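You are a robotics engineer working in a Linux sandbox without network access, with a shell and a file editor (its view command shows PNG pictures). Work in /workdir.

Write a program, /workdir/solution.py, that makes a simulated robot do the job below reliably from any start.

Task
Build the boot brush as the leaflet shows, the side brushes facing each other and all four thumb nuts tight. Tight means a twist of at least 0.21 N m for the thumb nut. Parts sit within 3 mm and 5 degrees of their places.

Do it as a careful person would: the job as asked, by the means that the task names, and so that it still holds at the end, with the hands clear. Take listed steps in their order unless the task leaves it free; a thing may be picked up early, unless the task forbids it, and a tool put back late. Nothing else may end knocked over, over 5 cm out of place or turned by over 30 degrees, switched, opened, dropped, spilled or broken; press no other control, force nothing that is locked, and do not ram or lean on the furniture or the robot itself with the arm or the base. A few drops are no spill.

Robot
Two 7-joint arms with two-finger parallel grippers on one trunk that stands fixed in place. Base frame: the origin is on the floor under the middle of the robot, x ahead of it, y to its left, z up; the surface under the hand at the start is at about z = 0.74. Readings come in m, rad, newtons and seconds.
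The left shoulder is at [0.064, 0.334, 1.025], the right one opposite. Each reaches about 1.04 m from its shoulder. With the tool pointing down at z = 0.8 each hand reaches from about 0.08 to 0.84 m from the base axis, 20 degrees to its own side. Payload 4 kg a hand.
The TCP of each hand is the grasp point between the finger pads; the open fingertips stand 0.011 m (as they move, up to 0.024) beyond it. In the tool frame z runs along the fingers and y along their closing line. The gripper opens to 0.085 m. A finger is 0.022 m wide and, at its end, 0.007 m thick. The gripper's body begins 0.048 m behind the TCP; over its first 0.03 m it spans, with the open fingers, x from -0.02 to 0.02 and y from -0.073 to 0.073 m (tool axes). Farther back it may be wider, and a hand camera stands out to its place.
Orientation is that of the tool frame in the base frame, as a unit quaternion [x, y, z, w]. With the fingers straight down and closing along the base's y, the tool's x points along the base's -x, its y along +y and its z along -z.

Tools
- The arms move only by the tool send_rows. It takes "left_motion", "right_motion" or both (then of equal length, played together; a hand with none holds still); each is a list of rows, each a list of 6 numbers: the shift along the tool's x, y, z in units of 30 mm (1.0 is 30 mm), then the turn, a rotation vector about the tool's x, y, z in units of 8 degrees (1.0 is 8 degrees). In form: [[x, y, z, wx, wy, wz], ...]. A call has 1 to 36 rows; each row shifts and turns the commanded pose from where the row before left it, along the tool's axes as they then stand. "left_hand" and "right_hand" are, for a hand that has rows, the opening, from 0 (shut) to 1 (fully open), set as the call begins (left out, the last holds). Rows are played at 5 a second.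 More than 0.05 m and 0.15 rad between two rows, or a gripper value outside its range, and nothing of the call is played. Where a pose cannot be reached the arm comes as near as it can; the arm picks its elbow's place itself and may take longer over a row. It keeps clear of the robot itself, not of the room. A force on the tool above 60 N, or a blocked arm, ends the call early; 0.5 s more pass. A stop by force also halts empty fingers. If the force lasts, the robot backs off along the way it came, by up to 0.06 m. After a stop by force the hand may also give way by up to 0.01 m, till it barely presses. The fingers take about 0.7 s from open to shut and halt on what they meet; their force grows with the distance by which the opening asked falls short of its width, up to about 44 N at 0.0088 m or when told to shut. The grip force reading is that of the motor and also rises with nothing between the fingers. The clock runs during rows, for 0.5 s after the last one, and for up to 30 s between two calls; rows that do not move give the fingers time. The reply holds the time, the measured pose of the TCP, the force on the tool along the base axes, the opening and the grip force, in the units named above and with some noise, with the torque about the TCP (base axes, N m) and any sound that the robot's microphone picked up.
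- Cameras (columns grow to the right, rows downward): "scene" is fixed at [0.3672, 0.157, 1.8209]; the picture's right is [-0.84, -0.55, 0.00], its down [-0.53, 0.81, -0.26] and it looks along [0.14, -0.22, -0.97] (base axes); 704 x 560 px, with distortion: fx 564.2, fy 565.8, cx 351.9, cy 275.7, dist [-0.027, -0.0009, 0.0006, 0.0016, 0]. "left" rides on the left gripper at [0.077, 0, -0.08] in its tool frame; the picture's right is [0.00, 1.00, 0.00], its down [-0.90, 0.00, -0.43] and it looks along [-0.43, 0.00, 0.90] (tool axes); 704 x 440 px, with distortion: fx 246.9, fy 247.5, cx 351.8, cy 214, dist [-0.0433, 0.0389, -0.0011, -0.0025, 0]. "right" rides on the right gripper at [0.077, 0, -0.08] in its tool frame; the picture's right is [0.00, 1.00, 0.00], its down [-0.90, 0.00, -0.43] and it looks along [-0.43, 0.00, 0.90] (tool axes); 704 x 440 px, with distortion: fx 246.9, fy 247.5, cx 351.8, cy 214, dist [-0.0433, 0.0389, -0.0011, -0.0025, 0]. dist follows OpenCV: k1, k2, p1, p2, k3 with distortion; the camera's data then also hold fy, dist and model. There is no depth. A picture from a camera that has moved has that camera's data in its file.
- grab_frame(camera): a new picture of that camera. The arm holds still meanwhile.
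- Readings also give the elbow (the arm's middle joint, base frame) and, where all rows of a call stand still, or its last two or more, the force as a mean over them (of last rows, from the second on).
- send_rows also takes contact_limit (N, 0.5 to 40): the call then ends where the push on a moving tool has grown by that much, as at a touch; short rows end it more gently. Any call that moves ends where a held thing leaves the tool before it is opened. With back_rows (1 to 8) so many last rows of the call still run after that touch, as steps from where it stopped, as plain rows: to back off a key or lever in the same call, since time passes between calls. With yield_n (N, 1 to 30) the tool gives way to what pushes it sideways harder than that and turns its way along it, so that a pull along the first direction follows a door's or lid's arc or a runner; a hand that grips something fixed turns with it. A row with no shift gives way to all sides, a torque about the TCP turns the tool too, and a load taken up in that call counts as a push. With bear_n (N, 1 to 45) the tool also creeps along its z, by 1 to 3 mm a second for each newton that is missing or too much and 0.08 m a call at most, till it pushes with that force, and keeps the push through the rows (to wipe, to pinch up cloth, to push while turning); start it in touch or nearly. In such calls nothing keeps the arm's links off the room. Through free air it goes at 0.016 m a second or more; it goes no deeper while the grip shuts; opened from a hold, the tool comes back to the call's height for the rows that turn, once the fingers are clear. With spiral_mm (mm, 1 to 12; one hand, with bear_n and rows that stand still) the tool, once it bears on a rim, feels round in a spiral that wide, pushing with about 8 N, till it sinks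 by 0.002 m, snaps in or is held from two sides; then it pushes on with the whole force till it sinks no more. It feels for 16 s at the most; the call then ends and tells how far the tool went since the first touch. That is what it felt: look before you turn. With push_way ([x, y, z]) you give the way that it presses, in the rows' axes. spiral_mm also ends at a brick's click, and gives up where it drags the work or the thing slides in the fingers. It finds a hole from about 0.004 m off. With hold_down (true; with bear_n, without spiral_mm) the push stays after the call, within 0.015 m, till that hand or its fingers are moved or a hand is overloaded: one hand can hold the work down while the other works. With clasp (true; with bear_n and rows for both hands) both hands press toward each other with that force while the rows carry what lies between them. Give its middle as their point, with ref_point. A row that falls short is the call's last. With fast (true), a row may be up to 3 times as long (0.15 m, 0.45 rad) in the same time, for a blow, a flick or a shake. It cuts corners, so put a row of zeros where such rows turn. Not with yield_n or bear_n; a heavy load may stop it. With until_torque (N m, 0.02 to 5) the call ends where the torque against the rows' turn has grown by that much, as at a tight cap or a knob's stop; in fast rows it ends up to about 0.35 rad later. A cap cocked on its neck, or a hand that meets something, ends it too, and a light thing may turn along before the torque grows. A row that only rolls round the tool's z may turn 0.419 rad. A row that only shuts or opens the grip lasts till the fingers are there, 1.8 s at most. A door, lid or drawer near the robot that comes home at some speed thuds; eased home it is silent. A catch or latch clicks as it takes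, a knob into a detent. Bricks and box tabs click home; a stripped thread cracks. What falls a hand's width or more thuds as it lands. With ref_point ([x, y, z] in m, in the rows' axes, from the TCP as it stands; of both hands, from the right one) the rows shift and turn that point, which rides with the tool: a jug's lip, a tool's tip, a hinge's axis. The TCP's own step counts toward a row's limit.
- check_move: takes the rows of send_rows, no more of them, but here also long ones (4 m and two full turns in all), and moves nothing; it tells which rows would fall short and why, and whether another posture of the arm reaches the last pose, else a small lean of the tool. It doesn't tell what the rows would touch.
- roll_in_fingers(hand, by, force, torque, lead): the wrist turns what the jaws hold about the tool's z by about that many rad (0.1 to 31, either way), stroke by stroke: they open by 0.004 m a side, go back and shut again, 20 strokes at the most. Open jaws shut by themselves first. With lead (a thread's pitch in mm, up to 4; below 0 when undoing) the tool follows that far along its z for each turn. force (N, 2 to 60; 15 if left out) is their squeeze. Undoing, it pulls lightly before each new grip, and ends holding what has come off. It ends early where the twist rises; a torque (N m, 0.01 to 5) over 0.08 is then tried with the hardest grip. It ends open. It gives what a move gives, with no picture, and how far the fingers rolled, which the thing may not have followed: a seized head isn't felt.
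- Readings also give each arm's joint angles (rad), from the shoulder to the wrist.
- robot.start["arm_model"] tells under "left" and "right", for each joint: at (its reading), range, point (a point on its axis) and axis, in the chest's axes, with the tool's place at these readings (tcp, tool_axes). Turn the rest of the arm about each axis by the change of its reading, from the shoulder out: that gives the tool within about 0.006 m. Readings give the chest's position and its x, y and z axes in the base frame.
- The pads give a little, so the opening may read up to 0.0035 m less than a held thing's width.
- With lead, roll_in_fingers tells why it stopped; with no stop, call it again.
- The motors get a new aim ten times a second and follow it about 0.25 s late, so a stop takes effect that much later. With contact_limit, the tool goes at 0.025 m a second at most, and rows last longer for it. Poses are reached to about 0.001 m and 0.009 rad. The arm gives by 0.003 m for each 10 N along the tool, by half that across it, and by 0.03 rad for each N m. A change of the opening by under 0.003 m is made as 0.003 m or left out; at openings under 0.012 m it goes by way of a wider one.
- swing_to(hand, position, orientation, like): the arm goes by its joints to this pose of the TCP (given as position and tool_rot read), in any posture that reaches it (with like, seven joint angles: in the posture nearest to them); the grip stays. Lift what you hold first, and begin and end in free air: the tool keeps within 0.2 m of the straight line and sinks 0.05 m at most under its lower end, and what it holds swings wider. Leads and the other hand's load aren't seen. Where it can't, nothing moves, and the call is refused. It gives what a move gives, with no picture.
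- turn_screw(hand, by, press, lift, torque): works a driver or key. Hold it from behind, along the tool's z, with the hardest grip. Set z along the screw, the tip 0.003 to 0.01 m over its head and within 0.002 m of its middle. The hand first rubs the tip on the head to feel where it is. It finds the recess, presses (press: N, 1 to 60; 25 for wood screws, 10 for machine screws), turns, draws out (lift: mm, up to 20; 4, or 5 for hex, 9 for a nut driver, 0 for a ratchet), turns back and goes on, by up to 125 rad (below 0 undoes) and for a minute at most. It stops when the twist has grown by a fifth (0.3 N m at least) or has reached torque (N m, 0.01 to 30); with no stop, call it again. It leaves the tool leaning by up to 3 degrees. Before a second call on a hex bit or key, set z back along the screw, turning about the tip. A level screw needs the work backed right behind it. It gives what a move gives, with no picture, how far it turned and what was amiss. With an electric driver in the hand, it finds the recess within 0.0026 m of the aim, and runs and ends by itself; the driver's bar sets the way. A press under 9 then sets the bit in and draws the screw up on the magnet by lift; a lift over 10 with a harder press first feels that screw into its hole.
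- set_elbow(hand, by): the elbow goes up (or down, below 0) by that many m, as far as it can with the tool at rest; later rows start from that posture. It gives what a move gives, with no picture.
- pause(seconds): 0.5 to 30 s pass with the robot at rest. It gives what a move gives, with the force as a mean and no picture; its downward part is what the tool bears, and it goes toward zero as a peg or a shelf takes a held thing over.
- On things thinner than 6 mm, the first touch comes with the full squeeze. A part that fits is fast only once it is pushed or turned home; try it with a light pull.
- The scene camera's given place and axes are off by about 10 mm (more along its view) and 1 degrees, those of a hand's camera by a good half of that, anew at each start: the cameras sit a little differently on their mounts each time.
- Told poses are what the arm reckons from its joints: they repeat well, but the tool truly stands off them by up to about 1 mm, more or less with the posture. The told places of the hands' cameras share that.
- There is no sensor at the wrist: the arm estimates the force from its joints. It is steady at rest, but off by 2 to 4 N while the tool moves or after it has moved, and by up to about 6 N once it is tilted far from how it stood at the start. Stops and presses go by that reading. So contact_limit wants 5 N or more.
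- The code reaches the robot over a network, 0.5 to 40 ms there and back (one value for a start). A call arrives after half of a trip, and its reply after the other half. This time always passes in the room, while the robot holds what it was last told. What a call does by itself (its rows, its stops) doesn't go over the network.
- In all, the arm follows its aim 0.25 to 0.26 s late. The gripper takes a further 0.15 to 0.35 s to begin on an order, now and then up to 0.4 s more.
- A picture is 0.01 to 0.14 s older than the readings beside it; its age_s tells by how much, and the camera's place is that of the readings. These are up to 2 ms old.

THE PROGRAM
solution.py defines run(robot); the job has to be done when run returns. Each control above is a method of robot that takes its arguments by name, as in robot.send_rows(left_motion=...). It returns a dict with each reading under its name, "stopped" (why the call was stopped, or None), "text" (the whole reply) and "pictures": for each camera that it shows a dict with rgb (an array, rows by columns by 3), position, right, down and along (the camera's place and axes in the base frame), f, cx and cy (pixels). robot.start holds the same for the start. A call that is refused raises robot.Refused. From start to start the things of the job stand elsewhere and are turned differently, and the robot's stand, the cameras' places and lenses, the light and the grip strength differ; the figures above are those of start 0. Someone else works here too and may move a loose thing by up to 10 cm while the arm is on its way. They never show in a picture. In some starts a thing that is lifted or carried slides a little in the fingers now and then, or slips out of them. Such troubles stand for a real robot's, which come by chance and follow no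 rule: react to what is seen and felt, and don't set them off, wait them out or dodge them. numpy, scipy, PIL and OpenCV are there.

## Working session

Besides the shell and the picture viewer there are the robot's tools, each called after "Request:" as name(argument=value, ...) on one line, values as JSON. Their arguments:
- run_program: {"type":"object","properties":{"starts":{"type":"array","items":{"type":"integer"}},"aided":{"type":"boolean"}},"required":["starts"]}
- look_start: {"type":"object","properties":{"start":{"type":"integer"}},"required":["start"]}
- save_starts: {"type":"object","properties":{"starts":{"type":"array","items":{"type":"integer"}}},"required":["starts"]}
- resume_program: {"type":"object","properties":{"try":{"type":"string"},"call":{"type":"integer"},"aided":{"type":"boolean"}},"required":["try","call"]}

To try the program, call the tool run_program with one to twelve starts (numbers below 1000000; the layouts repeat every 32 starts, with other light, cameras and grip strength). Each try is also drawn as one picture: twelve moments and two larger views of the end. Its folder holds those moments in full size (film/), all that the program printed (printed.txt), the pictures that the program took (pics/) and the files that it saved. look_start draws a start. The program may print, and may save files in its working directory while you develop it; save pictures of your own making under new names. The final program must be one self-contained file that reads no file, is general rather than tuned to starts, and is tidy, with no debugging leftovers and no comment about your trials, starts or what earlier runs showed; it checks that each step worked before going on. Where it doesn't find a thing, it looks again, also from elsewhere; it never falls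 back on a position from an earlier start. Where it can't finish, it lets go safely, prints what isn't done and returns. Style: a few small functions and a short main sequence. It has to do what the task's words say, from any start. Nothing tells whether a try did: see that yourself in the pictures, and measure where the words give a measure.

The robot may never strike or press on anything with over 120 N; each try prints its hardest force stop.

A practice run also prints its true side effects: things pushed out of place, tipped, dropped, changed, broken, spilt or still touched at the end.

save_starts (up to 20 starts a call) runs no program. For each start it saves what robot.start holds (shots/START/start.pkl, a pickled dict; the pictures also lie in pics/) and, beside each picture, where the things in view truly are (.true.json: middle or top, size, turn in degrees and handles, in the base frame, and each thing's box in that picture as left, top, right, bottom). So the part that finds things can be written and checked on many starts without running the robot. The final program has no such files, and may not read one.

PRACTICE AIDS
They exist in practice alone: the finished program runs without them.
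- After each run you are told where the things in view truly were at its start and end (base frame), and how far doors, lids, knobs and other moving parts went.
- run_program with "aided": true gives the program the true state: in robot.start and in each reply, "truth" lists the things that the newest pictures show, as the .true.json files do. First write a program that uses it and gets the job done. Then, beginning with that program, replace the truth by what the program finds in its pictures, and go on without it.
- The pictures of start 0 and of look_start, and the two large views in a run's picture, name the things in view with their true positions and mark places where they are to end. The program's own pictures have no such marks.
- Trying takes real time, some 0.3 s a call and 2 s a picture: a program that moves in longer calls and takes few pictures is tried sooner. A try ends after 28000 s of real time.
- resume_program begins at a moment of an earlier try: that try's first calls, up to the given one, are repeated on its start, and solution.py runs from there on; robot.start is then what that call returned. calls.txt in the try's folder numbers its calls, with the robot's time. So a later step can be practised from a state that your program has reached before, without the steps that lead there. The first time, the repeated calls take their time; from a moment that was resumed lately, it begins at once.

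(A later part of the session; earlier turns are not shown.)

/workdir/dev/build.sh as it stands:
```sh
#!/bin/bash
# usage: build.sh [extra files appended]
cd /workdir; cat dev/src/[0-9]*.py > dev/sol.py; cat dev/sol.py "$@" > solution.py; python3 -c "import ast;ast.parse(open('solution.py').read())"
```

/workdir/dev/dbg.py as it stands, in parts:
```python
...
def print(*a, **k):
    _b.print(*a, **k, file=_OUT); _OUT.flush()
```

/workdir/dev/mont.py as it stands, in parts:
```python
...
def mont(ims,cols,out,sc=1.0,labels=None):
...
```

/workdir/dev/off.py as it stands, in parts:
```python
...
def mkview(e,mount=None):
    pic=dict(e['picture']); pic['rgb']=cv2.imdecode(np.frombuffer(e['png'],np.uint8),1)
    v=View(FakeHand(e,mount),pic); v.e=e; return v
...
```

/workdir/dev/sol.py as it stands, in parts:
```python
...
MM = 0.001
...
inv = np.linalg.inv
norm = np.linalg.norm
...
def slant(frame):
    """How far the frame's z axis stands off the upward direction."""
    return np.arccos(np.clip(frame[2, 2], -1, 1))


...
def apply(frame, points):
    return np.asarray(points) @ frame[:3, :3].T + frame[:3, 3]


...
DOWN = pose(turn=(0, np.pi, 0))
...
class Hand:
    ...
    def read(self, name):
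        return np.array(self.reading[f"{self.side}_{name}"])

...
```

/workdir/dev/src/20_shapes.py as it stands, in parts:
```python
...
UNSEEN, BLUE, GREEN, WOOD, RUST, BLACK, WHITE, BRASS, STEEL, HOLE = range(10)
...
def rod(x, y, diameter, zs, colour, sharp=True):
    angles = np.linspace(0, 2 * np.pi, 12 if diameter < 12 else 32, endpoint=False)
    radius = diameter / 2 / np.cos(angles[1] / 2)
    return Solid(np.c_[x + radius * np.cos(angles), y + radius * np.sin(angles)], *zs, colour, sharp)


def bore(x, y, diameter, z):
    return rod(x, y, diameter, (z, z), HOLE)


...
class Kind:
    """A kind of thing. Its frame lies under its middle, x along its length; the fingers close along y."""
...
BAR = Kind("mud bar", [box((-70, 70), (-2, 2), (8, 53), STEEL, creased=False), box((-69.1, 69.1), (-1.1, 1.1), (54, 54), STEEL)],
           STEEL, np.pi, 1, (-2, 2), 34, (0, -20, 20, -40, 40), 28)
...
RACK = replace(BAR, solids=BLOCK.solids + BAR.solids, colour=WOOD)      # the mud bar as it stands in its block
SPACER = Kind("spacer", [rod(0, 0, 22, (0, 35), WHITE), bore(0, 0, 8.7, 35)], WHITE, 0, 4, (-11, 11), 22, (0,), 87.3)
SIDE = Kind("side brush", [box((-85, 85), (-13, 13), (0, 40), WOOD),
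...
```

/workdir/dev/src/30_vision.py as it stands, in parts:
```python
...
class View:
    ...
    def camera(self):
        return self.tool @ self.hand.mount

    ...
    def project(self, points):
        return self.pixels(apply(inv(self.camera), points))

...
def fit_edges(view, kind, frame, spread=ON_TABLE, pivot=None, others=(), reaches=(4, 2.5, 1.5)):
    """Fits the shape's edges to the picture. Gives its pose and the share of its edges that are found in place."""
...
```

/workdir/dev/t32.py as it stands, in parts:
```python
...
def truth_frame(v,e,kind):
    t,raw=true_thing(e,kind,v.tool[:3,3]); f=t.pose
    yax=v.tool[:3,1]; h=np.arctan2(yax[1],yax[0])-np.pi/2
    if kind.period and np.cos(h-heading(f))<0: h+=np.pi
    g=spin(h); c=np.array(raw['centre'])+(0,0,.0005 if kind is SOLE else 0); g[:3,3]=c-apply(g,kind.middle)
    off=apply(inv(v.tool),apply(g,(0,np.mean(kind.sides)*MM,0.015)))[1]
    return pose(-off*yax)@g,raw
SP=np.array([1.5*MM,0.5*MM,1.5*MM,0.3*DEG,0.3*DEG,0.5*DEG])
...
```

View /tmp/a.png

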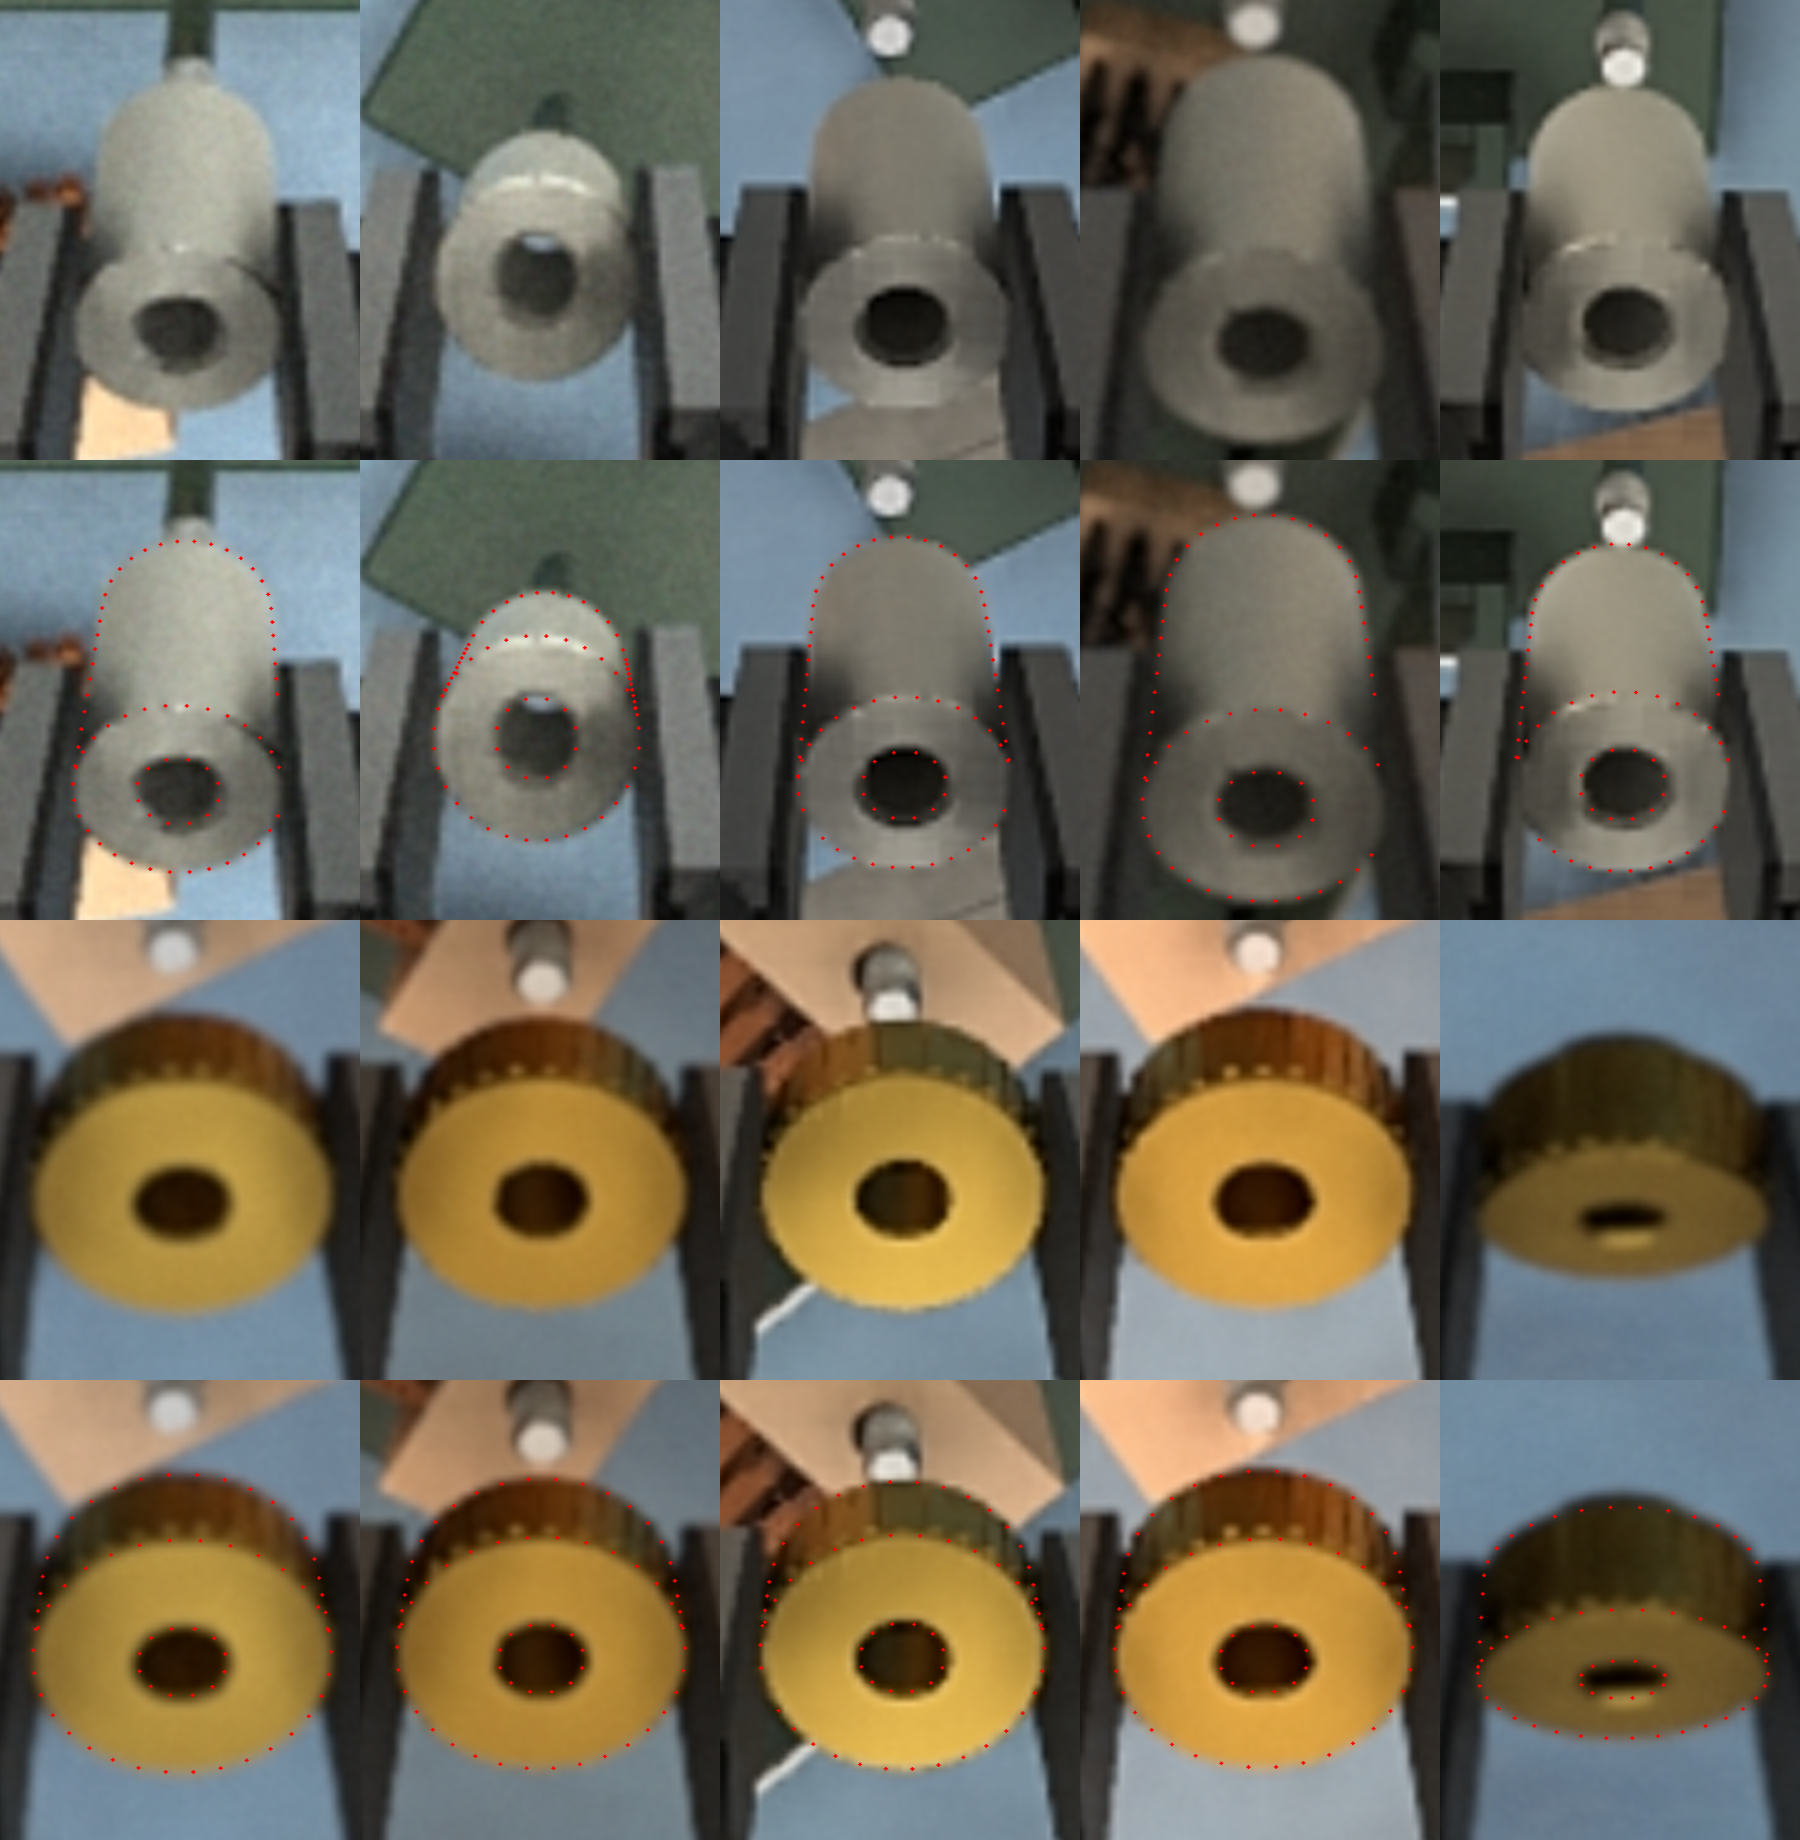

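```bash
cd /workdir; bash dev/build.sh; cd dev; cat > t36.py <<'E'
from t32 import *
import itertools
S=[]
for d,k,nm,e,first in H:
    if nm=='spacer':
        v=mkview(e); g,raw=truth_frame(v,e,SPACER)
        if raw['tilt']<=1: S.append((v,g))
print(len(S))
for D,lo,hi,bd,bz in [(22,0,35,8.7,35),(21.6,0,35,8.7,35),(22,0.6,34.4,8.7,34.4),(21.7,0.5,34.5,8.7,34.4),(21.5,0.5,34.6,9.0,34.6),(22,0.8,34.2,8.7,34.2),(21.8,0.6,34.4,9.2,34.6)]:
    K=replace(SPACER,solids=[rod(0,0,D,(lo,hi),WHITE),bore(0,0,bd,bz)]); out=[]
    for v,g in S:
        f,ed=fit_edges(v,K,g,SP*(2,1,2,1,1,1),v.tool,reaches=(2,1.5,1.5))
        out.append([*((f[:3,3]-g[:3,3])@v.tool[:3,:3]*1000),ed])
    out=np.array(out); print(D,lo,hi,bd,bz,np.round(np.median(out,0),2),np.round(out.std(0),2))
E
OMP_NUM_THREADS=1 python3 t36.py
```

```text
32
22 0 35 8.7 35 [-0.53  0.1   1.04  0.82] [0.79 0.12 0.71 0.07]
21.6 0 35 8.7 35 [0.26 0.11 0.07 0.79] [0.7  0.12 0.67 0.06]
22 0.6 34.4 8.7 34.4 [ 0.09  0.1  -0.09  0.81] [0.76 0.12 0.61 0.06]
21.7 0.5 34.5 8.7 34.4 [ 0.57  0.09 -0.72  0.81] [0.74 0.12 0.62 0.05]
21.5 0.5 34.6 9.0 34.6 [ 0.9   0.07 -1.18  0.77] [0.76 0.13 0.65 0.04]
22 0.8 34.2 8.7 34.2 [ 0.29  0.09 -0.51  0.8 ] [0.79 0.12 0.62 0.06]
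21.8 0.6 34.4 9.2 34.6 [ 0.47  0.04 -0.79  0.77] [0.8  0.14 0.65 0.04]
```

```bash
cd /workdir; python3 - <<'E'
p='dev/src/20_shapes.py'; s=open(p).read()
s=s.replace('''SPACER = Kind("spacer", [rod(0, 0, 22, (0, 35), WHITE), bore(0, 0, 8.7, 35)], WHITE, 0, 4, (-11, 11), 22, (0,), 87.3)''',
'''SPACER = Kind("spacer", [rod(0, 0, 22, (0.6, 34.4), WHITE), rod(0, 0, 20, (0, 0.6), WHITE, sharp=False), bore(0, 0, 8.7, 34.4)],
              WHITE, 0, 4, (-11, 11), 22, (0,), 87.3)''')
open(p,'w').write(s)
E
bash dev/build.sh; cd dev; cat > t37.py <<'E'
from t32 import *
rows=[]
for d,k,nm,e,first in H:
    if nm!='mud bar': continue
    v=mkview(e); g,raw=truth_frame(v,e,BAR)
    s=np.sign(apply(inv(g),v.camera[:3,3])[0])
    xs=np.arange(50,90,0.1)*MM
    im=[]
    for y in np.arange(-4,4.01,.1)*MM:
        spots=v.project(apply(g,np.c_[s*xs,0*xs+y,0*xs+54*MM]))
        im.append(cv2.remap(v.rgb,spots[None].astype(np.float32),None,cv2.INTER_LINEAR)[0])
    im=np.array(im); prof=im[35:46].mean(0)
    ch=norm(prof[10:]-prof[:-10],axis=1); 
    lev=norm(prof-np.median(prof[60:100],0),axis=1)
    first_=100+np.argmax(ch[100:]>14); pk=first_+np.argmax(ch[first_:first_+12])
    print(d[-3:],k,raw['tilt'],'end',round(xs[pk+5]*1000,1),'peak',ch[pk].round(0),'noise',ch[50:150].max().round(0),'lean',round(np.degrees(slant(v.tool@DOWN))))
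    im=im.clip(0,255).astype(np.uint8); im[:10,200]=(255,0,0); im[-10:,pk+5]=(0,255,0); rows.append(im)
mont(rows,3,'/tmp/a.png',sc=1.4)
E
OMP_NUM_THREADS=1 python3 t37.py; cat mont.py
```

```text
203 41 0 end 68.4 peak 204.0 noise 7.0 lean 0
203 42 2 end 67.9 peak 221.0 noise 6.0 lean 2
204 35 1 end 71.3 peak 68.0 noise 10.0 lean 15
204 36 2 end 66.5 peak 25.0 noise 12.0 lean 13
205 37 1 end 67.4 peak 108.0 noise 5.0 lean 15
206 36 0 end 68.1 peak 122.0 noise 13.0 lean 0
206 37 1 end 68.3 peak 138.0 noise 13.0 lean 1
207 32 0 end 68.8 peak 185.0 noise 4.0 lean 15
207 33 1 end 69.6 peak 171.0 noise 7.0 lean 13
211 32 0 end 63.7 peak 18.0 noise 18.0 lean 0
211 33 1 end 66.6 peak 194.0 noise 19.0 lean 1
211 34 1 end 67.5 peak 103.0 noise 14.0 lean 2
211 35 1 end 60.5 peak 19.0 noise 23.0 lean 2
import sys,pickle,numpy as np,cv2
from PIL import Image
def mont(ims,cols,out,sc=1.0,labels=None):
    ims=[cv2.resize(np.ascontiguousarray(i),None,fx=sc,fy=sc,interpolation=cv2.INTER_AREA if sc<1 else cv2.INTER_CUBIC) if sc!=1 else np.array(i) for i in ims]
    h=max(i.shape[0] for i in ims); w=max(i.shape[1] for i in ims)
    rows=(len(ims)+cols-1)//cols
    W=np.zeros((rows*h,cols*w,3),np.uint8)
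    for k,i in enumerate(ims):
        if i.ndim==2: i=np.dstack([i]*3)
        i=np.ascontiguousarray(i)
        if labels is not None: cv2.putText(i,str(labels[k]),(4,16),0,0.55,(255,255,0),1,cv2.LINE_AA)
        W[(k//cols)*h:(k//cols)*h+i.shape[0],(k%cols)*w:(k%cols)*w+i.shape[1]]=i
    Image.fromarray(W).save(out)
```

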